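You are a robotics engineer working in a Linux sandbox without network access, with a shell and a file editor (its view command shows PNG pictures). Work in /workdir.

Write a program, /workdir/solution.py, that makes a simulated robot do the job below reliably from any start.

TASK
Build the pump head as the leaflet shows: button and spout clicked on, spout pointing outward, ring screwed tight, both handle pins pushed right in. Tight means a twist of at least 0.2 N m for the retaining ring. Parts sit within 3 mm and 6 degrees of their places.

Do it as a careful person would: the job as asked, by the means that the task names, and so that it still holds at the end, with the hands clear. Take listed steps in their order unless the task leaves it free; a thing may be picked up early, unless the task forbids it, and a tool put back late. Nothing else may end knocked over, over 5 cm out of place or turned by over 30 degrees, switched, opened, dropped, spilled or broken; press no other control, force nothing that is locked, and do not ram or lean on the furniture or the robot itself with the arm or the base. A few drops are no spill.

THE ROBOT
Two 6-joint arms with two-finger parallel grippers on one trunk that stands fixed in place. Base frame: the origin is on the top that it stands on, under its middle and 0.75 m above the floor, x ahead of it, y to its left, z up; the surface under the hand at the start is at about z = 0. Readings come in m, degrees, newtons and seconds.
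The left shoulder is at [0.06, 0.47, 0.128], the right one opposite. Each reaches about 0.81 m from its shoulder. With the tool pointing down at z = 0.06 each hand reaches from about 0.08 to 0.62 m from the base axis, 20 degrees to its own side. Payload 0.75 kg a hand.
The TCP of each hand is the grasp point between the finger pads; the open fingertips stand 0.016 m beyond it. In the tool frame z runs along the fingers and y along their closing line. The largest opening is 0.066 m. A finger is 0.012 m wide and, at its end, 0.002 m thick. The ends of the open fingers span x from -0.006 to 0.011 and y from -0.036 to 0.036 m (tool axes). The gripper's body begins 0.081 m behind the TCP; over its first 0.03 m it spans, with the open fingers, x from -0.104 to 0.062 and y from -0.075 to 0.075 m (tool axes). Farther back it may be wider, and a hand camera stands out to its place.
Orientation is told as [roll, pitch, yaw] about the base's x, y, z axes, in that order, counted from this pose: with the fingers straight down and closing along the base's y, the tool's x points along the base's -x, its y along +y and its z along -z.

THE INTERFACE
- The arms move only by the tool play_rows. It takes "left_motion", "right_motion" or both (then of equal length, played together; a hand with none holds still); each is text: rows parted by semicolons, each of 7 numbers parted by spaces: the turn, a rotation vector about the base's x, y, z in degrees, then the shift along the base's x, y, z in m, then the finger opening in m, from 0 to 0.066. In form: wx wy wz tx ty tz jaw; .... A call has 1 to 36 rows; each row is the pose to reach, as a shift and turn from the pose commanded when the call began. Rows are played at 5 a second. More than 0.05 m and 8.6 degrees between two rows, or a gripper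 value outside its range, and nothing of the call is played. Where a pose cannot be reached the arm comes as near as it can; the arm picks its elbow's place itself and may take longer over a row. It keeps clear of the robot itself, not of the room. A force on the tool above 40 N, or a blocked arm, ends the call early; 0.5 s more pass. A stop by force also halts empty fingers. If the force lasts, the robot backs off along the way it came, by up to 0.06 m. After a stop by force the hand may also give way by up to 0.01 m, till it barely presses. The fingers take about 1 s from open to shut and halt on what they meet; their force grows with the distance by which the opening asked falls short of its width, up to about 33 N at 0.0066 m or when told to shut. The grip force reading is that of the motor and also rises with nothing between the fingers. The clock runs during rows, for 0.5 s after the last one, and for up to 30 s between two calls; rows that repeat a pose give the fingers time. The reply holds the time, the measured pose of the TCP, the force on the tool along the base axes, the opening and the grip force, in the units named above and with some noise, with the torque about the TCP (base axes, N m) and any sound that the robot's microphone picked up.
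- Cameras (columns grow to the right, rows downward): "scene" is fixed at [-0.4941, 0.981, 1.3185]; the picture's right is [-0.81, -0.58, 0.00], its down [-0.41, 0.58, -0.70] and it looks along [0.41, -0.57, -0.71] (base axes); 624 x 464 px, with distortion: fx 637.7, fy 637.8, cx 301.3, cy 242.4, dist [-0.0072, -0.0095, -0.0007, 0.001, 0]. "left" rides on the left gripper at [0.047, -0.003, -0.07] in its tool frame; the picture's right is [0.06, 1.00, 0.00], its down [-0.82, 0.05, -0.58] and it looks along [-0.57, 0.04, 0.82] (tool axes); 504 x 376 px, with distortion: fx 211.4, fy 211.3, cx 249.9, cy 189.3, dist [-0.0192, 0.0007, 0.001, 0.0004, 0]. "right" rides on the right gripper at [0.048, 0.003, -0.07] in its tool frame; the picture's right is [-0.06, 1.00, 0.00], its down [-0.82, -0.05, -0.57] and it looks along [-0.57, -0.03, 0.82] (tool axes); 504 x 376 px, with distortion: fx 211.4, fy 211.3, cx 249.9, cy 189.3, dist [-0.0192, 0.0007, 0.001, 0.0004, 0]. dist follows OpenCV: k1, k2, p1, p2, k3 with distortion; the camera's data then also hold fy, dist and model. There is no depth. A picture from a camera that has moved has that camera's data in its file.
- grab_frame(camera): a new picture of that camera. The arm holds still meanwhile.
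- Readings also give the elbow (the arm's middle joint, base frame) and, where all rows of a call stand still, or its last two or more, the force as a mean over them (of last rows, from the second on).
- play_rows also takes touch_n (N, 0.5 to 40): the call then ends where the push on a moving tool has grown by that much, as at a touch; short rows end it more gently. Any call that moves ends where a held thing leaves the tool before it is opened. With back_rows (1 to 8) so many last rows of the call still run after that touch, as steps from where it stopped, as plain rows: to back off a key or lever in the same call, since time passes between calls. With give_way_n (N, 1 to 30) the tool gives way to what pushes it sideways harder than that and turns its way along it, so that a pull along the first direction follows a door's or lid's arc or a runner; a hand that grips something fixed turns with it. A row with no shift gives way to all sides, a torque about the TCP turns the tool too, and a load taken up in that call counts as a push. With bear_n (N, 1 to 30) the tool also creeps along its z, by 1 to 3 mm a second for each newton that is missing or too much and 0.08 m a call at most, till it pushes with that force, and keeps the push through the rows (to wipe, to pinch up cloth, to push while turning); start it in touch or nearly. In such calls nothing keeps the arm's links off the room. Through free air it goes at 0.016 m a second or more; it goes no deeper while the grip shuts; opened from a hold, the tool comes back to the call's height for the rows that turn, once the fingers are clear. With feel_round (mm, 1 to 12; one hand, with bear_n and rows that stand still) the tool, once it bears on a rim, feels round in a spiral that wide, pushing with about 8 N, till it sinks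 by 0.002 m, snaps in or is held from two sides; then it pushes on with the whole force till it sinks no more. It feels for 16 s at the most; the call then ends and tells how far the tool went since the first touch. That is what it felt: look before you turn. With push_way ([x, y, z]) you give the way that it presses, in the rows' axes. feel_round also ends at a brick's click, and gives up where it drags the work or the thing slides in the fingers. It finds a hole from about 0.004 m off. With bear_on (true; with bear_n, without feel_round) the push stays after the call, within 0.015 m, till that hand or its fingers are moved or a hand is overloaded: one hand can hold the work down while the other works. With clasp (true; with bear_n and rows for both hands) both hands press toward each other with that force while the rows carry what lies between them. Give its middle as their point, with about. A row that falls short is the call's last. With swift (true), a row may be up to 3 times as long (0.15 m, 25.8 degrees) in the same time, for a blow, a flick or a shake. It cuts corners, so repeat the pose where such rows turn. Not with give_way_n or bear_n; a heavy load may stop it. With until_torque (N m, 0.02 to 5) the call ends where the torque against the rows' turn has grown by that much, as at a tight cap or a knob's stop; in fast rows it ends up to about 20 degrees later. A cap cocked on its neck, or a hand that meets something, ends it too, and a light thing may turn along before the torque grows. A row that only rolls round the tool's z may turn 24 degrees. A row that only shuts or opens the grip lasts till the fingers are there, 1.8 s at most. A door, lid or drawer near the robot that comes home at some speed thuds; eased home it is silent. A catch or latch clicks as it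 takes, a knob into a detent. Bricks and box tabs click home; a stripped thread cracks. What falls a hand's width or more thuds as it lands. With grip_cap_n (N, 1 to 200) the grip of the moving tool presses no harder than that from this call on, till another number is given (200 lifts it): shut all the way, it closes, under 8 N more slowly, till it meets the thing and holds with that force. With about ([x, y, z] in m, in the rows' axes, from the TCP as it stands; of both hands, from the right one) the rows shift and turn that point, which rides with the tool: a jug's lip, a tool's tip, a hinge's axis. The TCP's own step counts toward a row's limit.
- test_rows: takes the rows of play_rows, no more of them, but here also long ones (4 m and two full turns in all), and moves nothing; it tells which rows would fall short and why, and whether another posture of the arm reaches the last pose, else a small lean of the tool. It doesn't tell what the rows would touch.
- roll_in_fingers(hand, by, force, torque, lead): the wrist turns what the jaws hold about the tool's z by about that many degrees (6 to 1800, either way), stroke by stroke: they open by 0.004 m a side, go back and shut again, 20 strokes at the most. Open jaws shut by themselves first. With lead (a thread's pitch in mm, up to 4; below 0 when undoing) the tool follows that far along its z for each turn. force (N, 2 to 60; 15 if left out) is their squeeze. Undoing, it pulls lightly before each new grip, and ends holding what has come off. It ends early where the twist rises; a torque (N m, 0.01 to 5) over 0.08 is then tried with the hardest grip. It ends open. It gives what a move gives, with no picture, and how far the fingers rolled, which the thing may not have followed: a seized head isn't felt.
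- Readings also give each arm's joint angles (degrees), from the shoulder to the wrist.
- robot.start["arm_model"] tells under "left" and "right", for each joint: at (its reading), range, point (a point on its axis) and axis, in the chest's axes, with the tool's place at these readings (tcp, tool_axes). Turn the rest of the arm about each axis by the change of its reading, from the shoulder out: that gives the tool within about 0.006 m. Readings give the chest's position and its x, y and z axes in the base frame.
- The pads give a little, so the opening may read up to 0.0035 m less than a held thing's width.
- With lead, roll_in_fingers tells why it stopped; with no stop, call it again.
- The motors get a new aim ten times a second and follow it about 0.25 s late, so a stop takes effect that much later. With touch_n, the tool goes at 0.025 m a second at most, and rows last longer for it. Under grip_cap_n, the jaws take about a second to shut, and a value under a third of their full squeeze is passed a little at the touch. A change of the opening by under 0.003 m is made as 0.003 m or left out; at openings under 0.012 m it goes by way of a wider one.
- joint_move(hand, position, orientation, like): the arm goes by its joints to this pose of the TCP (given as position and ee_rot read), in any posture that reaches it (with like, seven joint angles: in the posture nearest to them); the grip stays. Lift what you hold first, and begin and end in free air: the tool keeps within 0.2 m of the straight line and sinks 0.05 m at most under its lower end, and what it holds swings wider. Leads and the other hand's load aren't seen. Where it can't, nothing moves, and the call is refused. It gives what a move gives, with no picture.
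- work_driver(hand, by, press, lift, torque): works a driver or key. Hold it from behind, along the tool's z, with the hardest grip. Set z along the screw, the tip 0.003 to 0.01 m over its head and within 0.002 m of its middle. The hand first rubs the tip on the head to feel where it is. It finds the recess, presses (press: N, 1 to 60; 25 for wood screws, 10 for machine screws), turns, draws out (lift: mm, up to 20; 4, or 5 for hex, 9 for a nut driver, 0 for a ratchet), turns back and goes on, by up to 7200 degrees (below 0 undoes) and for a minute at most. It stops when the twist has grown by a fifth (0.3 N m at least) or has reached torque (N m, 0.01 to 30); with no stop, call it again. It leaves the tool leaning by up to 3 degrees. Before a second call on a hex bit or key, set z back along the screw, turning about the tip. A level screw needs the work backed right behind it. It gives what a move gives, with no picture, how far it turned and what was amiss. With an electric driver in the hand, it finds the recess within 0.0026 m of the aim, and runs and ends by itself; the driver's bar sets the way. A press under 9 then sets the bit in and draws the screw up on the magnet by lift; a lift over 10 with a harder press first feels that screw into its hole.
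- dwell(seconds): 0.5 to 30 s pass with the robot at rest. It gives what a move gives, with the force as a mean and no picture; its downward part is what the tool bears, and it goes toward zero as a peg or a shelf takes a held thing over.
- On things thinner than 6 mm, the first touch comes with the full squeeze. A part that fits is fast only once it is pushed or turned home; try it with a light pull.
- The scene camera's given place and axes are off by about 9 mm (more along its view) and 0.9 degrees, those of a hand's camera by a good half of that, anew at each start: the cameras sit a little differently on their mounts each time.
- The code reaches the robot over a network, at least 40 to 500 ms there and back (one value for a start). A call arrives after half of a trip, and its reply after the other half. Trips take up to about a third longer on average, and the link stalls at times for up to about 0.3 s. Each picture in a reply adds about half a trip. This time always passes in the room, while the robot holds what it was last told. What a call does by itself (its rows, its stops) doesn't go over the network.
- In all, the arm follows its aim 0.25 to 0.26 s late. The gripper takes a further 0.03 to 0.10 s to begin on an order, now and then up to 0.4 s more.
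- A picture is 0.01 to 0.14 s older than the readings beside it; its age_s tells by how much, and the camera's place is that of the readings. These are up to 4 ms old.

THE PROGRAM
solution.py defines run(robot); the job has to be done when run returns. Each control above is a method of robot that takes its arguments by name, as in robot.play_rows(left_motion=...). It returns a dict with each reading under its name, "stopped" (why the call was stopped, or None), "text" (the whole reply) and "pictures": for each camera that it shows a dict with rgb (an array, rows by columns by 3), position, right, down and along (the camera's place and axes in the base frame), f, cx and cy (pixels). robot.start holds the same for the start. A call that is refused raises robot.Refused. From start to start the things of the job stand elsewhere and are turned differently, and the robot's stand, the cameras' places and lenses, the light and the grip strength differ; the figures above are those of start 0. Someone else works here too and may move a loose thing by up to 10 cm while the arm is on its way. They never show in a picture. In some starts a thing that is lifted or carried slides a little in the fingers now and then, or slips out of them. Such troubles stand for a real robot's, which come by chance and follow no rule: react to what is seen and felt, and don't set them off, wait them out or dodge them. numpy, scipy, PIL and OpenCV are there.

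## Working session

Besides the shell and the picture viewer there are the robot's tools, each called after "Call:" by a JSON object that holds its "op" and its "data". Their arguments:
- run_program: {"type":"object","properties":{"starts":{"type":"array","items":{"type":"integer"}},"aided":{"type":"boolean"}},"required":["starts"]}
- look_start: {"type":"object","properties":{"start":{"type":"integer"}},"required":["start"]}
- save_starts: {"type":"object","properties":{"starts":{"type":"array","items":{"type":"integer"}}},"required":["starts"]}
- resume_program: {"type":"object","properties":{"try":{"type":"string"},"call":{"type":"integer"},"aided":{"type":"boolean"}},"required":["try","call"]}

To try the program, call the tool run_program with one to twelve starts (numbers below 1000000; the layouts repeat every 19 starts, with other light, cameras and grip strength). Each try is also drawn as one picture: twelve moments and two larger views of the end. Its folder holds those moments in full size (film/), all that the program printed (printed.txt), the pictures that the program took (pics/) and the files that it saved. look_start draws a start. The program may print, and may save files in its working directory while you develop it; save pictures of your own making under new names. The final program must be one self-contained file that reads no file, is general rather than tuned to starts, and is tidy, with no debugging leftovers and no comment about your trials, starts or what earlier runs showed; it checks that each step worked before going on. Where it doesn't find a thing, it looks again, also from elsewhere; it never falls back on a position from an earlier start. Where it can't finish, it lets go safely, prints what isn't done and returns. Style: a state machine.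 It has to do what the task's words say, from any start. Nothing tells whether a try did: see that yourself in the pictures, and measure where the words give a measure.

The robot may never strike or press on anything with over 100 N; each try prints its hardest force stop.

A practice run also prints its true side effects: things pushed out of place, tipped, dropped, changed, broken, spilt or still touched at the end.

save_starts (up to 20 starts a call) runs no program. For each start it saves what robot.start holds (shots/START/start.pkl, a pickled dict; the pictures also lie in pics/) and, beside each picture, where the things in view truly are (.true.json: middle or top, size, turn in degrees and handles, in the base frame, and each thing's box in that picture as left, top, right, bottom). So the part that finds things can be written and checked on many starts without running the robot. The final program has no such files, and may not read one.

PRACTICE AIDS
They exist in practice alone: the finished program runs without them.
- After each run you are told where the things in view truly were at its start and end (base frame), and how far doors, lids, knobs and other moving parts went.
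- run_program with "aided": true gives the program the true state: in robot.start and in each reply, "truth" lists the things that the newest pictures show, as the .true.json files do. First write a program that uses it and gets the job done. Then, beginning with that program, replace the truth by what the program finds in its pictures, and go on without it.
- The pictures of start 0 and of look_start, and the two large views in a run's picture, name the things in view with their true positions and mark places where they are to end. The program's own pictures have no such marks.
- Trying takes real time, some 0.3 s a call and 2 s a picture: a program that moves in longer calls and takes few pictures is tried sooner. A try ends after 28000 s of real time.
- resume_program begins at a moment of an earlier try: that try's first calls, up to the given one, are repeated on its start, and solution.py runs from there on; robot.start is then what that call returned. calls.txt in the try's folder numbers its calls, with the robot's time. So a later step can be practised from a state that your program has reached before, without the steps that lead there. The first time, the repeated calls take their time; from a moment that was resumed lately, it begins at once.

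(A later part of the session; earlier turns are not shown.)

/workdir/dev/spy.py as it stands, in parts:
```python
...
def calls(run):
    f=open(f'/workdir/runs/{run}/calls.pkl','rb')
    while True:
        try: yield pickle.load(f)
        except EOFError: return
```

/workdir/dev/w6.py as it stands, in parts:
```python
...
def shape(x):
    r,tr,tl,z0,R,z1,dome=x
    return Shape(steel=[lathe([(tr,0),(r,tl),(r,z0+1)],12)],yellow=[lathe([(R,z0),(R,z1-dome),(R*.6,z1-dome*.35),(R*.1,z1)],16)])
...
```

Call:
{"op": "run_program", "data": {"starts": [60,61,62,63,64,65,66,67,68,69], "aided": true}}

```text
start 60: the program ran to its end; ended at 1830 s after 844 calls; force stops 0; side effects: none; picture: runs/040_start60/film.png
truly, at the start (base frame, m): pump housing middle [0.169, 0.063, 0.027], turned 122.0 degrees; air valve middle [0.341, 0.024, 0.017], turned -144.0 degrees; pump spring middle [0.37, 0.257, 0.017], turned -140.0 degrees; pump bellows middle [0.254, -0.103, 0.023], turned 100.0 degrees; carrying handle middle [0.379, -0.249, 0.008], turned -139.0 degrees; handle pin middle [0.266, 0.296, 0.016], turned 93.0 degrees; handle pin middle [0.266, 0.221, 0.016], turned 93.0 degrees; pump button middle [0.091, -0.08, 0.009], turned -75.0 degrees; retaining ring middle [0.122, -0.277, 0.01], turned 13.0 degrees; pouring spout middle [0.224, 0.348, 0.024], turned -101.0 degrees; leaflet middle [0.527, 0.06, 0.133], turned -89.0 degrees
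truly, at the end (base frame, m): pump housing middle [0.231, 0.04, 0.027], turned 120.0 degrees; pump spring middle [0.345, -0.063, 0.011], turned 91.0 degrees; pump bellows middle [0.254, -0.103, 0.023], turned 100.0 degrees; carrying handle middle [0.379, -0.249, 0.008], turned -139.0 degrees; handle pin middle [0.266, 0.296, 0.016], turned 93.0 degrees; handle pin middle [0.266, 0.221, 0.016], turned 93.0 degrees; pump button middle [0.091, -0.08, 0.009], turned -75.0 degrees; retaining ring middle [0.122, -0.277, 0.01], turned 13.0 degrees; pouring spout middle [0.224, 0.348, 0.024], turned -101.0 degrees; bezel ring middle [0.269, 0.64, 0.006], turned -90.0 degrees; push button middle [0.174, 0.686, 0.008], turned -90.0 degrees; bezel ring middle [0.269, 0.725, 0.006], turned -90.0 degrees
insert: the valve is not where it was
fetch: the fingers closed to 0.0 mm on the valve
insert: the spring is not where it was
search: the spring is nowhere to be seen
fetch: the spring is not where it was
search: the spring is nowhere to be seen
search: the spring is nowhere to be seen
search: the spring is nowhere to be seen
search: the spring is nowhere to be seen
search: the spring is nowhere to be seen
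search: the spring is nowhere to be seen
search: the spring is nowhere to be seen
search: the spring is nowhere to be seen
search: the spring is nowhere to be seen
search: the spring is nowhere to be seen
Not done: the spring is not fitted; the bellows is not fitted; the button is not fitted; the ring is not fitted; the ring is not tight; the spout is not fitted; the handle is not fitted; the pin is not fitted; the pin is not fitted; the pins are not pushed right in

start 61: the program ran to its end; ended at 2792 s after 1283 calls; force stops 1, the hardest at 40 N; side effects: none; picture: runs/040_start61/film.png
truly, at the start (base frame, m): pump housing middle [0.251, 0.019, 0.027], turned -162.0 degrees; air valve middle [0.448, 0.151, 0.017], turned 93.0 degrees; pump spring middle [0.443, 0.255, 0.017], turned -100.0 degrees; pump bellows middle [0.189, -0.279, 0.023], turned 105.0 degrees; carrying handle middle [0.376, -0.186, 0.008], turned 180.0 degrees; handle pin middle [0.366, 0.246, 0.016], turned 93.0 degrees; handle pin middle [0.366, 0.171, 0.016], turned 93.0 degrees; pump button middle [0.148, -0.152, 0.009], turned 45.0 degrees; retaining ring middle [0.289, -0.298, 0.01], turned 61.0 degrees; pouring spout middle [0.224, 0.321, 0.007], turned 3.0 degrees; leaflet middle [0.607, -0.027, 0.133], turned -93.0 degrees
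truly, at the end (base frame, m): pump housing middle [0.245, 0.003, 0.027], turned 90.0 degrees; carrying handle middle [0.212, 0.003, 0.036], turned 90.0 degrees; handle pin middle [0.244, 0.051, 0.035], turned 176.0 degrees; handle pin middle [0.245, -0.045, 0.035], turned 93.0 degrees; pump button middle [0.244, 0.002, 0.067], turned 142.0 degrees; retaining ring middle [0.245, 0.003, 0.056], turned -136.0 degrees; pouring spout middle [0.329, 0.003, 0.037], turned 92.0 degrees
insert: the spring is not where it was
insert: the bellows is not where it was
fetch: the fingers closed to 0.0 mm on the bellows
fetch: the fingers closed to 0.0 mm on the bellows
CRASH
recover: row 1 steps farther than a row can; nothing moved
CRASH
recover: it found no way there; nothing moved
insert: the button is not where it was
insert: the ring is not where it was
insert: the spout is not where it was
check: the spout is not where it was
relay: the spout is not where it was
search: the spout is nowhere to be seen
search: the housing is not where it was
insert: the handle is not where it was
insert: the pin is not where it was
fetch: the pin is not where it was
The pump head is built.

start 62: the program ran to its end; ended at 1947 s after 1054 calls; force stops 0; side effects: none; picture: runs/040_start62/film.png
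truly, at the start (base frame, m): pump housing middle [0.292, 0.025, 0.027], turned -88.0 degrees; air valve middle [0.31, 0.197, 0.025], turned 168.0 degrees; pump spring middle [0.461, 0.116, 0.017], turned -16.0 degrees; pump bellows middle [0.088, -0.059, 0.023], turned -172.0 degrees; carrying handle middle [0.437, -0.142, 0.008], turned -163.0 degrees; handle pin middle [0.366, 0.296, 0.016], turned 93.0 degrees; handle pin middle [0.366, 0.221, 0.016], turned 93.0 degrees; pump button middle [0.291, -0.125, 0.009], turned 19.0 degrees; retaining ring middle [0.286, -0.253, 0.01], turned -111.0 degrees; pouring spout middle [0.325, 0.393, 0.012], turned 41.0 degrees; leaflet middle [0.613, 0.156, 0.133], turned -85.0 degrees
truly, at the end (base frame, m): pump housing middle [0.272, -0.023, 0.027], turned -91.0 degrees; carrying handle middle [0.306, -0.023, 0.036], turned -91.0 degrees; handle pin middle [0.274, 0.025, 0.035], turned 178.0 degrees; handle pin middle [0.272, -0.071, 0.035], turned 96.0 degrees; pump button middle [0.273, -0.024, 0.067], turned -136.0 degrees; retaining ring middle [0.273, -0.023, 0.056], turned -116.0 degrees; pouring spout middle [0.188, -0.021, 0.037], turned -93.0 degrees; bezel ring middle [0.369, 0.64, 0.006], turned -90.0 degrees; push button middle [0.274, 0.686, 0.008], turned -90.0 degrees; bezel ring middle [0.369, 0.725, 0.006], turned -90.0 degrees; leaflet middle [0.613, 0.156, 0.133], turned -85.0 degrees
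insert: the spring is not where it was
insert: the bellows is not where it was
insert: the button is not where it was
insert: the ring is not where it was
insert: the spout is not where it was
insert: the handle is not where it was
insert: the pin is not where it was
The pump head is built.

start 63: the program ran to its end; ended at 1960 s after 944 calls; force stops 0; side effects: none; picture: runs/040_start63/film.png
truly, at the start (base frame, m): pump housing middle [0.376, 0.036, 0.027], turned -5.0 degrees; air valve middle [0.111, 0.112, 0.017], turned -156.0 degrees; pump spring middle [0.3, 0.281, 0.025], turned 97.0 degrees; pump bellows middle [0.164, 0.023, 0.023], turned 50.0 degrees; carrying handle middle [0.376, -0.203, 0.008], turned -15.0 degrees; handle pin middle [0.366, 0.246, 0.016], turned 93.0 degrees; handle pin middle [0.366, 0.171, 0.016], turned 93.0 degrees; pump button middle [0.129, -0.142, 0.009], turned -94.0 degrees; retaining ring middle [0.452, -0.372, 0.01], turned -126.0 degrees; pouring spout middle [0.302, 0.347, 0.012], turned 119.0 degrees; leaflet middle [0.605, 0.008, 0.133], turned -93.0 degrees
truly, at the end (base frame, m): pump housing middle [0.271, -0.002, 0.027], turned -91.0 degrees; carrying handle middle [0.304, -0.002, 0.036], turned -91.0 degrees; handle pin middle [0.272, 0.047, 0.035], turned -6.0 degrees; handle pin middle [0.27, -0.049, 0.035], turned 93.0 degrees; pump button middle [0.271, -0.002, 0.067], turned -39.0 degrees; retaining ring middle [0.271, -0.002, 0.056], turned 66.0 degrees; pouring spout middle [0.186, -0.001, 0.037], turned -90.0 degrees; bezel ring middle [0.369, 0.59, 0.006], turned -90.0 degrees; push button middle [0.274, 0.636, 0.008], turned -90.0 degrees; bezel ring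 middle [0.369, 0.675, 0.006], turned -90.0 degrees
insert: the bellows is not where it was
insert: the button is not where it was
insert: the ring is not where it was
insert: the spout is not where it was
fetch: the handle is not where it was
insert: the handle is not where it was
insert: the pin is not where it was
The pump head is built.

start 64: the program ran to its end; ended at 2892 s after 1385 calls; force stops 0; side effects: pump button is still touched; picture: runs/040_start64/film.png
truly, at the start (base frame, m): pump housing middle [0.102, -0.154, 0.027], turned 111.0 degrees; air valve middle [0.377, -0.177, 0.017], turned 158.0 degrees; pump spring middle [0.152, 0.081, 0.017], turned -98.0 degrees; pump bellows middle [0.308, -0.487, 0.023], turned -149.0 degrees; carrying handle middle [0.421, -0.294, 0.008], turned 85.0 degrees; handle pin middle [0.366, 0.046, 0.016], turned 93.0 degrees; handle pin middle [0.366, -0.029, 0.016], turned 93.0 degrees; pump button middle [0.303, -0.314, 0.009], turned 144.0 degrees; retaining ring middle [0.216, -0.47, 0.01], turned 77.0 degrees; pouring spout middle [0.328, 0.144, 0.012], turned 39.0 degrees; bezel ring middle [0.369, 0.475, 0.006], turned -90.0 degrees; bezel ring middle [0.369, 0.39, 0.006], turned -90.0 degrees; leaflet middle [0.623, 0.75, 0.133], turned -90.0 degrees
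truly, at the end (base frame, m): pump housing middle [0.296, -0.449, 0.178], turned 158.0 degrees; carrying handle middle [0.276, -0.209, 0.008], turned 120.0 degrees; handle pin middle [0.366, 0.046, 0.016], turned 93.0 degrees; handle pin middle [0.366, -0.029, 0.016], turned 93.0 degrees; pump button middle [0.295, -0.449, 0.219], turned 17.0 degrees; retaining ring middle [0.295, -0.449, 0.206], turned 109.0 degrees; pouring spout middle [0.327, -0.371, 0.188], turned 160.0 degrees; push button middle [0.274, 0.436, 0.008], turned -90.0 degrees; bezel ring middle [0.369, 0.475, 0.006], turned -90.0 degrees; bezel ring middle [0.369, 0.39, 0.006], turned -90.0 degrees
arrange: the housing is not where it was
insert: the bellows is not where it was
insert: the button is not where it was
insert: the ring is not where it was
insert: the spout is not where it was
insert: the handle is not where it was
arrange: the housing is not where it was
search: the housing is nowhere to be seen
search: the housing is nowhere to be seen
search: the housing is nowhere to be seen
search: the housing is nowhere to be seen
search: the housing is nowhere to be seen
search: the housing is nowhere to be seen
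search: the housing is nowhere to be seen
search: the housing is nowhere to be seen
search: the housing is nowhere to be seen
search: the housing is nowhere to be seen
Not done: the handle is not fitted; the pin is not fitted; the pin is not fitted; the pins are not pushed right in

start 65: the program ran to its end; ended at 1619 s after 903 calls; force stops 0; side effects: none; picture: runs/040_start65/film.png
truly, at the start (base frame, m): pump housing middle [0.174, -0.013, 0.027], turned -75.0 degrees; air valve middle [0.321, -0.116, 0.017], turned -165.0 degrees; pump spring middle [0.267, 0.091, 0.017], turned -73.0 degrees; pump bellows middle [0.353, 0.015, 0.023], turned -76.0 degrees; carrying handle middle [0.363, -0.314, 0.008], turned 34.0 degrees; handle pin middle [0.266, 0.246, 0.016], turned 93.0 degrees; handle pin middle [0.266, 0.171, 0.016], turned 93.0 degrees; pump button middle [0.25, -0.154, 0.009], turned 173.0 degrees; retaining ring middle [0.209, -0.311, 0.01], turned 26.0 degrees; pouring spout middle [0.182, 0.279, 0.015], turned 151.0 degrees; leaflet middle [0.521, 0.03, 0.133], turned -92.0 degrees
truly, at the end (base frame, m): pump housing middle [0.267, -0.021, 0.027], turned -91.0 degrees; carrying handle middle [0.301, -0.021, 0.036], turned -91.0 degrees; handle pin middle [0.269, 0.028, 0.035], turned -1.0 degrees; handle pin middle [0.267, -0.068, 0.035], turned 11.0 degrees; pump button middle [0.268, -0.021, 0.067], turned -92.0 degrees; retaining ring middle [0.268, -0.021, 0.056], turned -8.0 degrees; pouring spout middle [0.183, -0.02, 0.037], turned -89.0 degrees; bezel ring middle [0.269, 0.59, 0.006], turned -90.0 degrees; push button middle [0.174, 0.636, 0.008], turned -90.0 degrees; bezel ring middle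 [0.269, 0.675, 0.006], turned -90.0 degrees
insert: the button is not where it was
insert: the ring is not where it was
insert: the spout is not where it was
insert: the handle is not where it was
insert: the pin is not where it was
The pump head is built.

start 66: the program ran to its end; ended at 1861 s after 1004 calls; force stops 0; side effects: none; picture: runs/040_start66/film.png
truly, at the start (base frame, m): pump housing middle [0.177, -0.059, 0.027], turned -173.0 degrees; air valve middle [0.357, -0.01, 0.017], turned 129.0 degrees; pump bellows middle [0.013, -0.114, 0.023], turned -140.0 degrees; carrying handle middle [0.081, 0.17, 0.008], turned -117.0 degrees; handle pin middle [0.084, -0.221, 0.016], turned -87.0 degrees; pump button middle [0.035, 0.29, 0.009], turned -173.0 degrees; retaining ring middle [0.183, 0.303, 0.01], turned 17.0 degrees; pouring spout middle [0.224, -0.313, 0.007], turned -91.0 degrees
truly, at the end (base frame, m): pump housing middle [0.27, -0.003, 0.027], turned -90.0 degrees; carrying handle middle [0.304, -0.003, 0.036], turned -91.0 degrees; handle pin middle [0.27, -0.05, 0.035], turned -179.0 degrees; handle pin middle [0.271, 0.046, 0.035], turned -3.0 degrees; pump button middle [0.27, -0.002, 0.067], turned -49.0 degrees; retaining ring middle [0.27, -0.003, 0.056], turned -8.0 degrees; pouring spout middle [0.185, -0.003, 0.037], turned -90.0 degrees; push button middle [0.176, -0.686, 0.008], turned 90.0 degrees; bezel ring middle [0.081, -0.64, 0.006], turned 90.0 degrees; bezel ring middle [0.081, -0.725, 0.006], turned 90.0 degrees
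insert: the button is not where it was
insert: the ring is not where it was
insert: the spout is not where it was
insert: the handle is not where it was
insert: the housing is not where it was
insert: the pin is not where it was
relay: no grip brings the pin to its place
The pump head is built.

start 67: the program ran to its end; ended at 2195 s after 1150 calls; force stops 0; side effects: none; picture: runs/040_start67/film.png
truly, at the start (base frame, m): pump housing middle [0.188, 0.054, 0.027], turned -115.0 degrees; air valve middle [0.386, 0.086, 0.017], turned -131.0 degrees; pump spring middle [0.315, 0.077, 0.017], turned 114.0 degrees; pump bellows middle [0.354, -0.077, 0.023], turned 27.0 degrees; carrying handle middle [0.446, -0.249, 0.008], turned -111.0 degrees; handle pin middle [0.316, 0.296, 0.016], turned 93.0 degrees; handle pin middle [0.316, 0.221, 0.016], turned 93.0 degrees; pump button middle [0.183, -0.138, 0.009], turned 160.0 degrees; retaining ring middle [0.262, -0.362, 0.01], turned 68.0 degrees; pouring spout middle [0.246, 0.35, 0.028], turned -90.0 degrees; leaflet middle [0.557, 0.164, 0.133], turned -84.0 degrees
truly, at the end (base frame, m): pump housing middle [0.25, 0.018, 0.027], turned 120.0 degrees; carrying handle middle [0.212, 0.125, 0.012], turned 119.0 degrees; handle pin middle [0.316, 0.296, 0.016], turned 93.0 degrees; handle pin middle [0.316, 0.221, 0.016], turned 93.0 degrees; pump button middle [0.25, 0.018, 0.067], turned -115.0 degrees; retaining ring middle [0.249, 0.018, 0.056], turned 12.0 degrees; pouring spout middle [0.323, 0.061, 0.037], turned 120.0 degrees; bezel ring middle [0.319, 0.64, 0.006], turned -90.0 degrees; push button middle [0.224, 0.686, 0.008], turned -90.0 degrees; bezel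 ring middle [0.319, 0.725, 0.006], turned -90.0 degrees; leaflet middle [0.557, 0.164, 0.133], turned -84.0 degrees
insert: the button is not where it was
insert: the ring is not where it was
insert: the spout is not where it was
insert: the handle is not where it was
relay: the handle is not where it was
relay: the handle is not where it was
search: the handle is nowhere to be seen
search: the handle is nowhere to be seen
search: the handle is nowhere to be seen
search: the handle is nowhere to be seen
search: the handle is nowhere to be seen
search: the handle is nowhere to be seen
search: the handle is nowhere to be seen
search: the handle is nowhere to be seen
Not done: the handle is not fitted; the pin is not fitted; the pin is not fitted; the pins are not pushed right in

start 68: the program ran to its end; ended at 1850 s after 1023 calls; force stops 0; side effects: none; picture: runs/040_start68/film.png
truly, at the start (base frame, m): pump housing middle [0.274, 0.076, 0.027], turned -8.0 degrees; air valve middle [0.414, 0.157, 0.017], turned 23.0 degrees; pump spring middle [0.423, 0.256, 0.017], turned 21.0 degrees; pump bellows middle [0.292, -0.104, 0.023], turned 163.0 degrees; carrying handle middle [0.371, -0.233, 0.008], turned 5.0 degrees; handle pin middle [0.316, 0.296, 0.016], turned 93.0 degrees; handle pin middle [0.316, 0.221, 0.016], turned 93.0 degrees; pump button middle [0.153, -0.019, 0.009], turned -3.0 degrees; retaining ring middle [0.111, -0.215, 0.01], turned -166.0 degrees; pouring spout middle [0.164, 0.327, 0.007], turned -130.0 degrees; leaflet middle [0.563, 0.018, 0.133], turned -90.0 degrees
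truly, at the end (base frame, m): pump housing middle [0.265, -0.002, 0.027], turned -91.0 degrees; carrying handle middle [0.298, -0.003, 0.036], turned -91.0 degrees; handle pin middle [0.266, 0.046, 0.035], turned 0.0 degrees; handle pin middle [0.264, -0.05, 0.035], turned 3.0 degrees; pump button middle [0.265, -0.002, 0.067], turned 57.0 degrees; retaining ring middle [0.265, -0.002, 0.056], turned 21.0 degrees; pouring spout middle [0.18, 0.0, 0.037], turned -91.0 degrees; bezel ring middle [0.319, 0.64, 0.006], turned -90.0 degrees; push button middle [0.224, 0.686, 0.008], turned -90.0 degrees; bezel ring middle [0.319, 0.725, 0.006], turned -90.0 degrees
insert: the ring is not where it was
arrange: the housing is not where it was
insert: the spout is not where it was
insert: the handle is not where it was
insert: the pin is not where it was
fetch: the pin is not where it was
fetch: the pin is not where it was
relay: no grip brings the pin to its place
fetch: the pin is not where it was
fetch: the pin is not where it was
The pump head is built.

start 69: the program ran to its end; ended at 1351 s after 756 calls; force stops 0; side effects: none; picture: runs/040_start69/film.png
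truly, at the start (base frame, m): pump housing middle [0.211, 0.026, 0.027], turned -138.0 degrees; air valve middle [0.168, 0.318, 0.017], turned -34.0 degrees; pump spring middle [0.168, 0.236, 0.017], turned 49.0 degrees; pump bellows middle [0.413, 0.118, 0.023], turned 147.0 degrees; carrying handle middle [0.46, -0.224, 0.008], turned 78.0 degrees; handle pin middle [0.366, 0.296, 0.016], turned 93.0 degrees; handle pin middle [0.366, 0.221, 0.016], turned 93.0 degrees; pump button middle [0.231, -0.268, 0.009], turned 103.0 degrees; retaining ring middle [0.339, -0.297, 0.01], turned -79.0 degrees; pouring spout middle [0.34, 0.374, 0.015], turned -72.0 degrees; leaflet middle [0.616, 0.092, 0.133], turned -87.0 degrees
truly, at the end (base frame, m): pump housing middle [0.265, -0.021, 0.027], turned -91.0 degrees; carrying handle middle [0.299, -0.021, 0.036], turned -91.0 degrees; handle pin middle [0.267, 0.028, 0.035], turned -177.0 degrees; handle pin middle [0.265, -0.068, 0.035], turned 3.0 degrees; pump button middle [0.266, -0.021, 0.067], turned 33.0 degrees; retaining ring middle [0.266, -0.021, 0.056], turned -37.0 degrees; pouring spout middle [0.181, -0.019, 0.037], turned -91.0 degrees; bezel ring middle [0.369, 0.64, 0.006], turned -90.0 degrees
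insert: the spout is not where it was
insert: the handle is not where it was
insert: the pin is not where it was
The pump head is built.
```

```bash
cd /workdir; grep -n -B14 -A8 'arrange: the housing is not' runs/040_start64/log.txt | cut -c1-200 | tail -52; cat dev/c.py | head -20
```

```text
3-    locate housing lost False sc 0.31 at [  98. -156.   29.] z [ 0.01 -0.    1.  ] true (102 -154 27 y111 t0)
4-    locate handle lost False sc 0.55 at [ 415. -297.    7.] z [ 0. -0.  1.] true (421 -294 8 y85 t0)
5-    locate ring lost False sc 0.65 at [ 210. -471.   10.] z [0. 0. 1.] true (216 -470 10 y77 t0)
6-    locate button lost False sc 0.59 at [ 298. -316.   10.] z [0. 0. 1.] true (303 -314 9 y144 t0)
7-    locate bellows lost False sc 0.65 at [ 302. -489.   24.] z [-0.  0.  1.] true (308 -487 23 y-149 t0)
8-    locate valve lost False sc 0.60 at [ 370. -177.   17.] z [-0. -0.  1.] true (377 -177 17 y158 t0)
9-    locate pin lost False sc 0.46 at [359.  47.  17.] z [ 0.06 -1.   -0.04] true (366 46 16 y93 t91) (366 -29 16 y93 t91)
10-    locate pin lost False sc 0.45 at [360. -28.  16.] z [ 0.06 -1.   -0.02] true (366 46 16 y93 t91) (366 -29 16 y93 t91)
11-    locate spout lost False sc 0.43 at [322. 143.  13.] z [-1.   -0.08 -0.01] true (328 144 12 y39 t81)
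12-    locate spring lost False sc 0.50 at [144.  81.  17.] z [-0. -0.  1.] true (152 81 17 y-98 t0)
13-== 48 t 100.1 arrange ['valve']
14-    fit housing sc [0.43] paint 0.83 at [  97. -156.   29.] yaw 21 true (102 -154 27 y111 t0)
15-    fit !! the housing is not where it was housing sc [0.02 0.44] paint 0.51 at [  97. -156.   29.] yaw 21 true (135 -84 27 y112 t0)
16-    take !! the housing is not where it was right housing w 62.9 z [-0.34  0.05 -0.94] held 
17:arrange: the housing is not where it was
18-== 53 t None recover ['valve']
19-== 55 t 134.0 search ['valve']
20-    locate housing lost False sc 0.35 at [129. -85.  29.] z [ 0.   -0.01  1.  ] true (135 -84 27 y112 t0)
21-== 64 t None arrange ['valve']
22-    fit housing sc [0.39] paint 0.68 at [128. -84.  29.] yaw 21 true (135 -84 27 y112 t0)
23-    fit housing sc [0.35 0.37] paint 0.83 at [128. -84.  29.] yaw 21 true (135 -84 27 y112 t0)
24-    take right housing w 54.1 z [-0.21  0.3  -0.93] held [-0.1  0.1  2.5 -0.5  0.6 -0.2]
25-    fit housing sc [0.38] paint 0.90 at [188. -98.  29.] yaw -30 true (194 -98 27 y60 t0)
--
219-== 756 t 1530.7 search ['handle']
220-    fit housing sc [0.37 0.37 0.28] paint 0.88 at [182.  59.  37.] yaw 58 true (177 43 27 y149 t0)
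221-    locate handle lost False sc 0.48 at [165.  11.  44.] z [ 0.07 -0.23  0.97] true (171 12 44 y154 t15)
222-== 770 t None arrange ['handle']
223-== 770 t None fetch ['handle']
224-== 770 t None relay ['handle']
225-    fit handle sc [0.52] paint 0.56 at [164.  11.  46.] yaw 62 true (171 12 44 y154 t15)
226-    fit handle sc [0.52 0.48] paint 0.57 at [164.  12.  46.] yaw 62 true (171 12 44 y154 t15)
227-    take right handle w 11.6 z [-0.07  0.23 -0.97] held [ 0.   0.1 -0.3 -0.3 -0.3 -0.1]
228-    fit handle sc [0.47] paint 0.58 at [ 269. -209.    8.] yaw 29 true (276 -209 8 y120 t0)
229-== 797 t None arrange ['handle']
230-    fit housing sc [0.45] paint 0.86 at [181.  59.  40.] yaw 59 true (177 43 27 y149 t0)
231-    fit housing sc [0.44 0.44] paint 0.83 at [180.  59.  40.] yaw 59 true (177 43 27 y149 t0)
232-    take right housing w 57.1 z [-0.17  0.05 -0.98] held [ 0.2  0.   0.4 -0.1 -0.1  0.2]
233:arrange: the housing is not where it was
234-== 810 t 1651.1 recover ['handle']
235-== 812 t 1653.0 search ['handle']
236-    locate housing lost True sc -0.15 at [181.  60.  56.] z [ 0.01 -0.    1.  ] true (304 -449 179 y159 t10)
237-    locate housing lost True sc -0.12 at [181.  60.  56.] z [ 0.01 -0.    1.  ] true (302 -449 179 y158 t8)
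238-search: the housing is nowhere to be seen
239-== 875 t 1794.8 recover ['handle']
240-== 877 t 1797.9 search ['handle']
241-    locate housing lost True sc -0.08 at [181.  60.  56.] z [ 0.01 -0.    1.  ] true (300 -449 179 y158 t7)
import sys; sys.path.insert(0,'/workdir/dev')
from exp import *
run=sys.argv[1]; a,b=int(sys.argv[2]),int(sys.argv[3])
for n,name,k,r in calls(run):
    if a<=n<=b and name!='grab_frame':
        h=[s for s in ('left','right') if s+'_motion' in k or k.get('hand')==s]
        for s in h: print(n,name,s,len(k.get(s+'_motion','').split(';')),'t',r['clock'],(np.array(r[s+'_position'])*1000).round(1),'w %.1f'%(r[s+'_gripper_width']*1000),'F',r[s+'_contact_force'],'T',r[s+'_torque'],r['stopped'] or '',[l for l in sounds(r) if 'heard' in l or 'short' in l])
    elif a<=n<=b and len(sys.argv)>4: print(n,[(t['name'],(np.array(t['centre'])*1000).round(1).tolist(),t['yaw'],t['tilt']) for t in r['truth'] if any(x in t['name'] for x in sys.argv[4:])])
```

```bash
cd /workdir/dev; export OMP_NUM_THREADS=1 OPENBLAS_NUM_THREADS=1 PYTHONPATH=.:$PYTHONPATH; python3 c.py 040_start64 804 816 housing | cut -c1-260; python3 - <<'E'
from exp import *
for n,name,k,r in calls('040_start64'):
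    if n in (809,810,811): print(n,name,r['text'][:700].replace('\n',' | '))
E
```

```text
804 play_rows right 5 t 1640.8 [179.6  46.7  91.4] w 66.0 F [2.5, 7.2, 3.0] T [-0.22, 0.11, 0.04]  []
805 play_rows right 5 t 1642.5 [179.1  45.6  89.8] w 66.0 F [-0.8, 0.4, -1.6] T [0.12, -0.14, -0.01]  []
806 play_rows right 8 t 1644.9 [177.1  45.6  74.7] w 66.0 F [1.7, 4.0, -0.7] T [-0.13, 0.09, 0.03]  []
807 play_rows right 3 t 1646.4 [177.1  45.6  74.6] w 59.5 F [1.5, 3.2, -0.5] T [-0.2, 0.1, 0.04]  []
808 play_rows right 5 t 1648.7 [177.1  45.6  84.4] w 57.1 F [-0.1, -2.4, -0.5] T [0.14, -0.05, -0.01]  []
809 [('pump housing', [171.0, 45.0, 27.0], 137.0, 0)]
810 play_rows right 11 t 1651.1 [177.4  46.   90.8] w 39.8 F [-1.2, 0.4, -1.0] T [0.24, -0.15, -0.03] stopped in row 4 (right hand): the held thing left the tool; the commanded pose is now the measured one []
811 joint_move left 1 t 1652.1 [304.3 451.8 240.6] w 65.6 F [0.9, 0.7, -1.0] T [-0.03, -0.13, 0.02]  []
812 joint_move right 1 t 1653.0 [177.3  45.9  91.1] w 39.1 F [-1.2, -2.8, 1.0] T [0.17, 0.01, -0.05]  []
813 play_rows right 11 t 1656.0 [239.9  -1.3 130.4] w 39.1 F [5.7, 13.5, -1.5] T [0.19, -0.03, -0.04]  []
814 play_rows right 11 t 1659.0 [ 359.3 -202.2  205.7] w 39.1 F [7.8, 6.5, -1.1] T [0.17, -0.13, -0.03]  []
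815 play_rows right 11 t 1662.0 [ 332.6 -401.3  239. ] w 39.1 F [7.9, 2.7, 0.8] T [0.11, -0.23, 0.0]  []
816 play_rows right 10 t 1664.7 [ 303.9 -447.1  239.7] w 39.1 F [1.4, -1.2, -1.4] T [0.05, -0.01, -0.01]  []
809 grab_frame taken
810 play_rows clock: 1651.1 | left_position: [0.3043, 0.4518, 0.2406] | left_ee_rot: [1.0, -1.0, -2.9] | left_contact_force: [-0.1, 0.5, 0.0] | left_torque: [0.01, 0.04, 0.01] | left_gripper_width: 0.0656 | left_grip_force: 0.1 | left_joint angles: [5.1, -22.2, 0.0, 109.9, -1.1, 91.4, 2.2] | left_elbow: [0.002, 0.4751, 0.4281] | right_position: [0.1774, 0.046, 0.0908] | right_ee_rot: [1.0, 11.3, -18.3] | right_contact_force: [-1.2, 0.4, -1.0] | right_torque: [0.24, -0.15, -0.03] | right_gripper_width: 0.0398 | right_grip_force: 16.1 | right_joint angles: [73.0, 36.7, 0.0, 62.2, 11.5, 80.0, 89.4] | right_elbow: [0.127, -0.2532, 0.333] | right joints allow a turn about the tool's z of: [80.0, -260.0] | chest position: [-0.0, -0.0, 0.1281] | che
811 joint_move clock: 1652.1 | left_position: [0.3043, 0.4518, 0.2406] | left_ee_rot: [1.0, -1.0, -2.9] | left_contact_force: [0.9, 0.7, -1.0] | left_torque: [-0.03, -0.13, 0.02] | left_gripper_width: 0.0656 | left_grip_force: 0.0 | left_joint angles: [5.1, -22.2, 0.0, 109.9, -1.1, 91.4, 2.2] | left_elbow: [0.002, 0.4751, 0.4281] | right_position: [0.1774, 0.0462, 0.0912] | right_ee_rot: [1.0, 11.3, -18.3] | right_contact_force: [2.3, 5.2, 1.7] | right_torque: [-0.21, 0.09, 0.07] | right_gripper_width: 0.0391 | right_grip_force: 23.2 | right_joint angles: [73.0, 36.7, 0.0, 62.1, 11.4, 80.1, 89.4] | right_elbow: [0.127, -0.2532, 0.333] | chest position: [-0.0, -0.0, 0.1281] | chest axes: [[1.0, 0.0, 0.0], [0.0, 1.0, 0.0], [0.0, 0.0, 1.0]]
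```

```bash
cd /workdir; grep -n -B22 -A30 'CRASH' runs/040_start61/log.txt | grep -v "^[0-9]*-  File\|\^\^" | cut -c1-200 | head -70; cd dev; export OMP_NUM_THREADS=1 OPENBLAS_NUM_THREADS=1 PYTHONPATH=.:$PYTHONPATH; python3 - <<'E'
from exp import *
for n,name,k,r in calls('040_start61'):
    if r.get('stopped'): print(n,name,r['stopped'])
E
```

```text
64-    take right bellows w 10.5 z [-0.1  -0.14 -0.98] held [ 0.2  0.1  0.7 -0.1 -0.1  0. ]
65-== 189 t None fetch ['bellows']
66-== 189 t None insert ['bellows']
67-insert: the bellows is not where it was
68-== 193 t 428.4 recover ['bellows']
69-== 195 t 430.5 search ['bellows']
70-    fit housing sc [0.35 0.37 0.32] paint 0.71 at [257.  17.  28.] yaw 107 true (251 18 27 y-162 t0)
71-    locate bellows lost False sc 0.58 at [ 198. -198.   24.] z [ 0.11 -0.25 -0.96] true (196 -202 23 y-24 t0)
72-== 206 t None arrange ['bellows']
73-== 206 t None fetch ['bellows']
74-    fit bellows sc [0.84] paint 0.96 at [ 202. -210.   18.] yaw 120 true (196 -202 23 y-24 t0)
75-    fit bellows sc [0.82 0.74] paint 0.98 at [ 201. -203.   16.] yaw 118 true (196 -202 23 y-24 t0)
76-    take right bellows w 46.5 z [-0.23  0.24 -0.95] held [ 0.2  0.1  0.3  0.2  0.9 -0.2]
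77-== 217 t None fetch ['bellows']
78-    take !! the fingers closed to 0.0 mm on the bellows left bellows w 0.0 z [ 0.63 -0.66 -0.41] held 
79-fetch: the fingers closed to 0.0 mm on the bellows
80-== 233 t 523.8 recover ['bellows']
81-== 238 t 531.5 arrange ['bellows']
82-== 238 t 531.5 fetch ['bellows']
83-    take !! the fingers closed to 0.0 mm on the bellows left bellows w 0.0 z [ 0.63 -0.66 -0.41] held 
84-fetch: the fingers closed to 0.0 mm on the bellows
85-== 254 t 567.9 recover ['bellows']
86:CRASH Traceback (most recent call last):
88-    self.set_down(arm, self.free_spot(arm))
91-    self.travel(arm, M, floor=0 if arm.load is self.pump else 40)
94-    arm.swing(*best[1], opening=opening)
97-    self.follow(joint_path([self.q, *corners]), opening, swift=True)
100-    self.play(part, opening, **options)
103-    raise Trouble(f"the {self.name} arm was stopped: {reply['stopped']}")
104-core.Trouble: the right arm was stopped: stopped in row 5 (right hand): the force on the tool passed its limit at 40 N (the readings are from after the stop); the commanded pose is now the measure
105-
106-During handling of the above exception, another exception occurred:
107-
108-Traceback (most recent call last):
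110-    try: return state()
113-    self.unload(arm)
116-    self.let_go(arm)
--
122-    self.line(M, speed=8)
125-    self.follow(path, opening)
128-    self.play(part, opening, **options)
131-    reply = self.robot.play_rows(**{arm.name + '_motion': arm.rows(a) for arm, a in orders.items()}, **options)
133-    s.n+=1; r=getattr(s.robot,name)(**k)
140-Refused: row 1 steps farther than a row can; nothing moved
141-
142:CRASH
143-recover: row 1 steps farther than a row can; nothing moved
144-== 267 t 598.3 recover ['bellows']
145:CRASH Traceback (most recent call last):
147-    try: return state()
150-    arm.home(arm.q)
153-    self.note(self.robot.joint_move(hand=self.name, position=M[:3, 3].tolist(), orientation=angles.tolist()), aim)
156-    s.n+=1; r=getattr(s.robot,name)(**k)
163-Refused: it found no way there; nothing moved
164-
165:CRASH
166-recover: it found no way there; nothing moved
167-== 269 t 599.7 recover ['bellows']
168-== 271 t 602.2 search ['bellows']
169-    fit housing sc [0.37 0.36 0.17] paint 0.62 at [258.  17.  28.] yaw 108 true (251 18 27 y-162 t0)
170-    locate bellows lost False sc 0.54 at [403.  -8.  24.] z [-0. -0.  1.] true (397 -6 23 y99 t0)
171-== 286 t None arrange ['bellows']
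172-== 286 t None fetch ['bellows']
173-    fit bellows sc [0.81] paint 0.97 at [403.  -8.  24.] yaw 0 true (397 -6 23 y99 t0)
174-    fit bellows sc [0.81 0.77] paint 0.98 at [403.  -8.  24.] yaw -1 true (397 -6 23 y99 t0)
175-    take right bellows w 10.5 z [ 0.01  0.18 -0.98] held [-0.2  0.1 -0.5 -0.  -0.3 -0.1]
262 play_rows stopped in row 5 (right hand): the force on the tool passed its limit at 40 N (the readings are from after the stop); the commanded pose is now the measured one
```

```bash
cd /workdir; grep -n -A26 'insert: the spring is not' runs/040_start60/log.txt | cut -c1-200 | head -30; echo; grep -n -A34 'insert: the handle is not' runs/040_start67/log.txt | cut -c1-200 | head -40
```

```text
61:insert: the spring is not where it was
62-== 187 t 411.2 recover ['spring']
63-== 189 t 413.1 search ['spring']
64-    fit housing sc [0.36 0.4  0.36] paint 0.83 at [231.  39.  28.] yaw 30 true (231 40 27 y120 t0)
65-    locate spring lost True sc 0.23 at [264.  37. 110.] z [ 0. -0.  1.] true (345 -63 11 y91 t90)
66-    locate spring lost True sc 0.30 at [264.  37. 110.] z [ 0. -0.  1.] true (345 -63 11 y91 t90)
67-search: the spring is nowhere to be seen
68-== 249 t 544.7 recover ['spring']
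69-== 251 t 547.9 search ['spring']
70-    fit housing sc [0.35 0.39 0.37] paint 0.85 at [232.  39.  28.] yaw 29 true (231 40 27 y120 t0)
71-    locate spring lost False sc 0.33 at [344. -64.  12.] z [ 1.   -0.01 -0.01] true (345 -63 11 y91 t90)
72-== 261 t None arrange ['spring']
73-== 261 t None fetch ['spring']
74-    fit spring sc [0.39] paint 0.55 at [346. -64.   7.] yaw 47 true (345 -63 11 y91 t90)
75-    fit !! the spring is not where it was spring sc [0.38 0.22] paint 0.68 at [346. -64.   7.] yaw 29 true (345 -63 11 y91 t90)
76-    take !! the spring is not where it was right spring w 32.0 z [ 0.01  0.01 -1.  ] held 
77-fetch: the spring is not where it was
78-== 271 t None recover ['spring']
79-== 273 t 614.2 search ['spring']
80-    locate spring lost True sc 0.17 at [346. -64.   7.] z [1.   0.02 0.01] true (345 -63 11 y91 t90)
81-search: the spring is nowhere to be seen
82-== 322 t 717.6 recover ['spring']
83-== 324 t 720.7 search ['spring']
84-    fit housing sc [0.4  0.33 0.35] paint 0.83 at [232.  39.  25.] yaw 29 true (231 40 27 y120 t0)
85-    locate spring lost True sc 0.26 at [346. -64.   7.] z [1.   0.02 0.01] true (345 -63 11 y91 t90)
86-    locate spring lost True sc 0.17 at [346. -64.   7.] z [1.   0.02 0.01] true (345 -63 11 y91 t90)
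87-search: the spring is nowhere to be seen

188:insert: the handle is not where it was
189-== 604 t 1120.3 recover ['handle']
190-== 606 t 1121.8 search ['handle']
191-    fit housing sc [0.38 0.36 0.36] paint 0.89 at [267.  30.  38.] yaw 30 true (249 19 27 y120 t0)
192-    locate handle lost False sc 0.52 at [184.   4.  24.] z [-0.36 -0.08  0.93] true (184 4 23 y104 t22)
193-== 620 t None arrange ['handle']
194-== 620 t None fetch ['handle']
195-== 620 t None relay ['handle']
196-    fit handle sc [0.64] paint 0.94 at [184.   5.  24.] yaw 13 true (184 4 23 y104 t22)
197-    fit handle sc [0.63 0.57] paint 0.92 at [184.   5.  24.] yaw 13 true (184 4 23 y104 t22)
198-    take left handle w 11.4 z [-0.29 -0.07 -0.96] held [-0.3 -0.   0.8 -0.  -0.3  0.1]
199-    fit !! the handle is not where it was handle sc [0.32] paint 0.85 at [210. 117.  14.] yaw 29 true (212 125 12 y119 t6)
200-relay: the handle is not where it was
201-== 639 t None recover ['handle']
202-== 641 t 1195.0 search ['handle']
203-    fit housing sc [0.39 0.46 0.44] paint 0.84 at [268.  29.  39.] yaw 30 true (250 18 27 y120 t0)
204-    locate handle lost True sc 0.20 at [210. 117.  14.] z [-0.    0.03  1.  ] true (212 125 12 y119 t6)
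205-    locate handle lost False sc 0.35 at [227. 121.   8.] z [-0.  0.  1.] true (212 125 12 y119 t6)
206-== 699 t 1312.0 arrange ['handle']
207-== 699 t 1312.0 fetch ['handle']
208-== 699 t 1312.0 relay ['handle']
209-    fit !! the handle is not where it was handle sc [0.29] paint 0.70 at [227. 121.   8.] yaw 118 true (212 125 12 y119 t6)
210-    take !! the handle is not where it was left handle w 21.1 z [-0. -0. -1.] held 
211-relay: the handle is not where it was
212-== 703 t None recover ['handle']
213-== 705 t 1324.5 search ['handle']
214-    locate handle lost True sc 0.31 at [227. 121.   8.] z [-0.  0.  1.] true (212 125 12 y119 t6)
215-search: the handle is nowhere to be seen
216-== 754 t 1418.7 recover ['handle']
217-== 756 t 1421.5 search ['handle']
218-    fit housing sc [0.4  0.43 0.46] paint 0.84 at [268.  29.  38.] yaw 30 true (250 18 27 y120 t0)
219-    locate handle lost True sc 0.21 at [227. 121.   8.] z [-0.  0.  1.] true (212 125 12 y119 t6)
220-    locate handle lost True sc 0.30 at [227. 121.   8.] z [-0.  0.  1.] true (212 125 12 y119 t6)
221-search: the handle is nowhere to be seen
222-== 814 t 1536.9 recover ['handle']
```

```bash
cd /workdir; ls runs/040_start60 | grep -i "lost\|png" | head; ls runs/040_start67 | grep lost; cd dev; export OMP_NUM_THREADS=1 OPENBLAS_NUM_THREADS=1 PYTHONPATH=.:$PYTHONPATH; python3 c.py 040_start61 222 268 bellows | cut -c1-200 | grep -v "^2[34][0-9] play" ; cat pic.py rp.py
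```

```text
film.png
lost0271_spring.png
m0169_valve.png
lost0639_handle.png
lost0703_handle.png
222 [('pump bellows', [381.0, -115.0, 187.0], -113.0, 113)]
223 play_rows left 14 t 506.5 [385.2 400.8 233.2] w 19.8 F [-6.0, 2.8, -4.0] T [0.04, 0.16, 0.03]  []
224 play_rows left 14 t 510.1 [427.5  78.4 240.1] w 19.8 F [-5.9, 7.4, -0.9] T [0.08, 0.04, 0.16]  []
225 play_rows left 13 t 513.5 [328.1 -62.1 228.8] w 19.8 F [0.7, -3.1, -0.6] T [0.05, -0.05, 0.17]  []
226 [('pump bellows', [381.0, -115.0, 189.0], -113.0, 113)]
227 [('pump bellows', [381.0, -115.0, 189.0], -113.0, 113)]
228 play_rows left 6 t 516.7 [356.7 -66.9 212.6] w 19.8 F [-0.2, 2.8, -1.3] T [-0.03, 0.03, -0.04]  []
229 [('pump bellows', [381.0, -115.0, 189.0], -113.0, 113)]
230 [('pump bellows', [381.0, -115.0, 189.0], -113.0, 113)]
237 joint_move left 1 t 530.5 [349.8 -58.6 217. ] w 8.0 F [1.2, -3.0, -0.2] T [0.03, 0.05, 0.05]  []
238 joint_move right 1 t 531.5 [ 394.1 -130.7  197.6] w 46.5 F [1.3, 0.2, -1.2] T [-0.03, -0.03, 0.01]  []
243 [('pump bellows', [382.0, -116.0, 188.0], -113.0, 113)]
247 [('pump bellows', [382.0, -116.0, 189.0], -113.0, 113)]
248 [('pump bellows', [382.0, -116.0, 189.0], -113.0, 113)]
250 [('pump bellows', [382.0, -116.0, 189.0], -113.0, 113)]
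251 [('pump bellows', [382.0, -116.0, 189.0], -113.0, 113)]
252 play_rows left 6 t 563.8 [363.3 -73.5 210. ] w 20.0 F [-1.3, -1.9, -0.5] T [0.09, -0.03, 0.14]  []
253 play_rows left 7 t 566.0 [372.4 -83.1 203.8] w 19.8 F [-1.7, 2.0, -1.9] T [0.09, -0.04, 0.09]  []
254 play_rows left 3 t 567.9 [372.6 -83.3 204.3] w 0.0 F [-0.5, -2.9, 0.3] T [0.12, -0.08, 0.12]  []
255 play_rows left 3 t 569.3 [372.6 -83.3 204.3] w 0.0 F [0.3, -1.5, -0.8] T [0.06, -0.03, 0.03]  []
256 play_rows left 3 t 570.9 [373.3 -83.1 205.5] w 8.0 F [1.0, -2.0, -0.3] T [-0.11, 0.03, -0.11]  []
257 play_rows left 9 t 573.5 [351.2 -59.2 218.1] w 8.0 F [0.6, 1.2, -1.9] T [-0.07, 0.0, -0.17]  []
258 joint_move left 1 t 574.5 [351.  -59.1 217.9] w 8.0 F [-0.6, 3.1, -1.8] T [-0.04, -0.03, -0.1]  []
259 joint_move right 1 t 575.5 [ 395.2 -131.   197.7] w 46.5 F [1.0, 1.0, -0.4] T [-0.01, 0.0, -0.06]  []
260 play_rows right 12 t 581.1 [ 370.2 -113.2  223. ] w 46.5 F [-7.4, -7.8, -1.2] T [0.01, -0.07, -0.33]  []
261 play_rows right 12 t 584.4 [369.6 -83.4 207.4] w 45.7 F [-15.7, -25.0, -5.5] T [0.27, 0.01, 0.26]  []
262 play_rows right 12 t 586.1 [377.5 -78.2 217.1] w 45.7 F [7.4, 8.1, 5.6] T [-0.27, 0.08, 0.01] stopped in row 5 (right hand): the force on the tool passed its limit at 40 N (the readings are from a
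263 play_rows right 14 t 589.7 [376.2 -79.  184.7] w 45.7 F [11.6, 13.1, 4.7] T [-0.15, 0.1, -0.02]  []
264 play_rows right 13 t 593.2 [380.2 -75.8 116.1] w 45.7 F [6.5, 4.2, 24.3] T [0.71, 0.28, 0.05]  []
265 play_rows right 13 t 596.7 [383.7 -77.   84.7] w 45.7 F [-0.8, -6.5, 14.8] T [1.11, -0.24, 0.0]  []
266 play_rows right 3 t 598.3 [383.8 -77.5  84.8] w 55.8 F [-3.6, -9.2, 12.2] T [1.24, -0.25, -0.03]  []
268 joint_move left 1 t 599.7 [391.8 -27.3 188.5] w 9.2 F [0.0, 0.7, -5.6] T [0.14, 0.04, -0.09]  []
"montage of the pictures of a run's calls: RUN lo hi [cols]"
from exp import *
run,lo,hi=sys.argv[1],int(sys.argv[2]),int(sys.argv[3]); cols=int(sys.argv[4]) if len(sys.argv)>4 else 3; ims=[]
for n,name,k,r in calls(run):
    if lo<=n<=hi and name=='grab_frame':
        im=r['pictures'][k['camera']]['rgb'][...,::-1].copy(); cv2.putText(im,f"{n} {k['camera']}",(4,14),0,0.5,(0,255,255)); ims.append(im)
    if n>hi: break
ims=ims[:12]
while len(ims)%cols: ims.append(ims[0]*0)
cv2.imwrite('/workdir/v/a.png',np.vstack([np.hstack(ims[i:i+cols]) for i in range(0,len(ims),cols)]))
"Dev only: offline replay of recorded pictures against a checkpointed job."
from exp import *
import functools
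@functools.lru_cache(2)
def allcalls(run): return {n:(name,k,r) for n,name,k,r in calls(run)}
def marks(run): return [(int(l.split()[1]),l.split()[0]) for l in open(f'/workdir/runs/{run}/marks.txt')]
class Fake:
    class Refused(Exception): pass
    def __init__(s): s.pics={}; s.truth=None; s.n=0
    def grab_frame(s,camera): return s.pics[camera]
def state(run,tag):
    "job, and an iterator that plays the state's calls and yields at each picture"
    fake=Fake(); job=restore(fake,run,tag); C=allcalls(run); n0=fake.n
    n1=min([n for n,_ in marks(run) if n>n0]+[max(C)])
    def play():
        for n in range(n0+1,n1+1):
            name,k,r=C[n]; fake.n=n
            if r.get('truth'): fake.truth=r['truth']
            if name=='grab_frame': fake.pics[k['camera']]=r; yield n,next(a for a in job.arms if a.name==k['camera'])
            elif 'left_position' in r:
                for a in job.arms: a.read(r)
    return job,play()
def tags(run,what): return [t for n,t in marks(run) if t.split('_',1)[1] in what]
```

```bash
cd /workdir; python3 - <<'E'
import cv2, numpy as np
a=cv2.imread('runs/040_start60/lost0271_spring.png'); b=cv2.imread('runs/040_start67/lost0639_handle.png'); c=cv2.imread('runs/040_start67/lost0703_handle.png')
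print(a.shape,b.shape,c.shape)
w=max(a.shape[1],b.shape[1]+c.shape[1])
pad=lambda x:np.pad(x,((0,0),(0,w-x.shape[1]),(0,0)))
im=np.vstack([pad(a),pad(np.hstack([b,c]))]); cv2.imwrite('v/a.png',cv2.resize(im,None,fx=0.75,fy=0.75,interpolation=cv2.INTER_AREA))
E
cat dev/ps.py
```

```text
(752, 2016, 3) (752, 1008, 3) (752, 1008, 3)
"replays the first searches after each loss: ps.py RUN..."
from rp import *
import core
from multiprocessing import Pool
def one(c):
    run,tag,lasttag=c; job,it=state(run,tag); t=job.part
    if job.pump.lost or not t: return
    old=restore(None,run,lasttag); t.last_seen=old.part.centre(); t.handled=True
    views=[]
    for n,a in it:
        views.append(a.look())
        if len(views)==3: break
    if os.path.exists(f'/workdir/runs/{run}/drops.txt') is False: pass
    t0=time.time(); job.refit(job.pump,views); known=job.standing(); C=[]
    hints=[(0.05,job.pump.value@seat@shift(z=out)) for seat in job.free_seats(t.kind) for out in (0,*FITS[t.kind].stages)]
    hints+=[(-0.05,M) for M in perches(t,views,known)]
    fi=core.find
    def find(*a): C.append(fi(*a)); return C[-1]
    core.find=find; job.locate(t,views,0.18,hints); core.find=fi
    T=true(job.robot,NAME[t.kind]); f=C[0]; extra=""
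    if not t.lost and os.environ.get("H"): H=job.holds(t); extra="holds %s fit %.1f"%(round(H[0].cost,1) if H else None,job.easiest(job.fittings(t))[0])
    T=min(T,key=lambda x:np.linalg.norm(x[0]-f.centre())) if T and f else None
    print(run[4:],tag,t.kind,'lost' if t.lost else 'ok','sc %.2f'%f.score if f else '', 'err %d tilt %d/%d z %d'%(np.linalg.norm(T[0]-f.centre())/MM,angle(f.value[:3,2],EZ),T[2],T[0][2]/MM) if T else "no truth",extra,flush=True)
if __name__=='__main__':
    C=[]
    for r in sys.argv[1:]:
        for d in sorted(glob.glob(f'/workdir/runs/{r}*')):
            run=d.split('/')[-1]; M=[t for n,t in marks(run)]; seen=0
            for i,t in enumerate(M):
                if t.endswith('search') and M[i-2].endswith('insert'): C.append((run,t,t))
    with Pool(2) as p: p.map(one,C,1)
```

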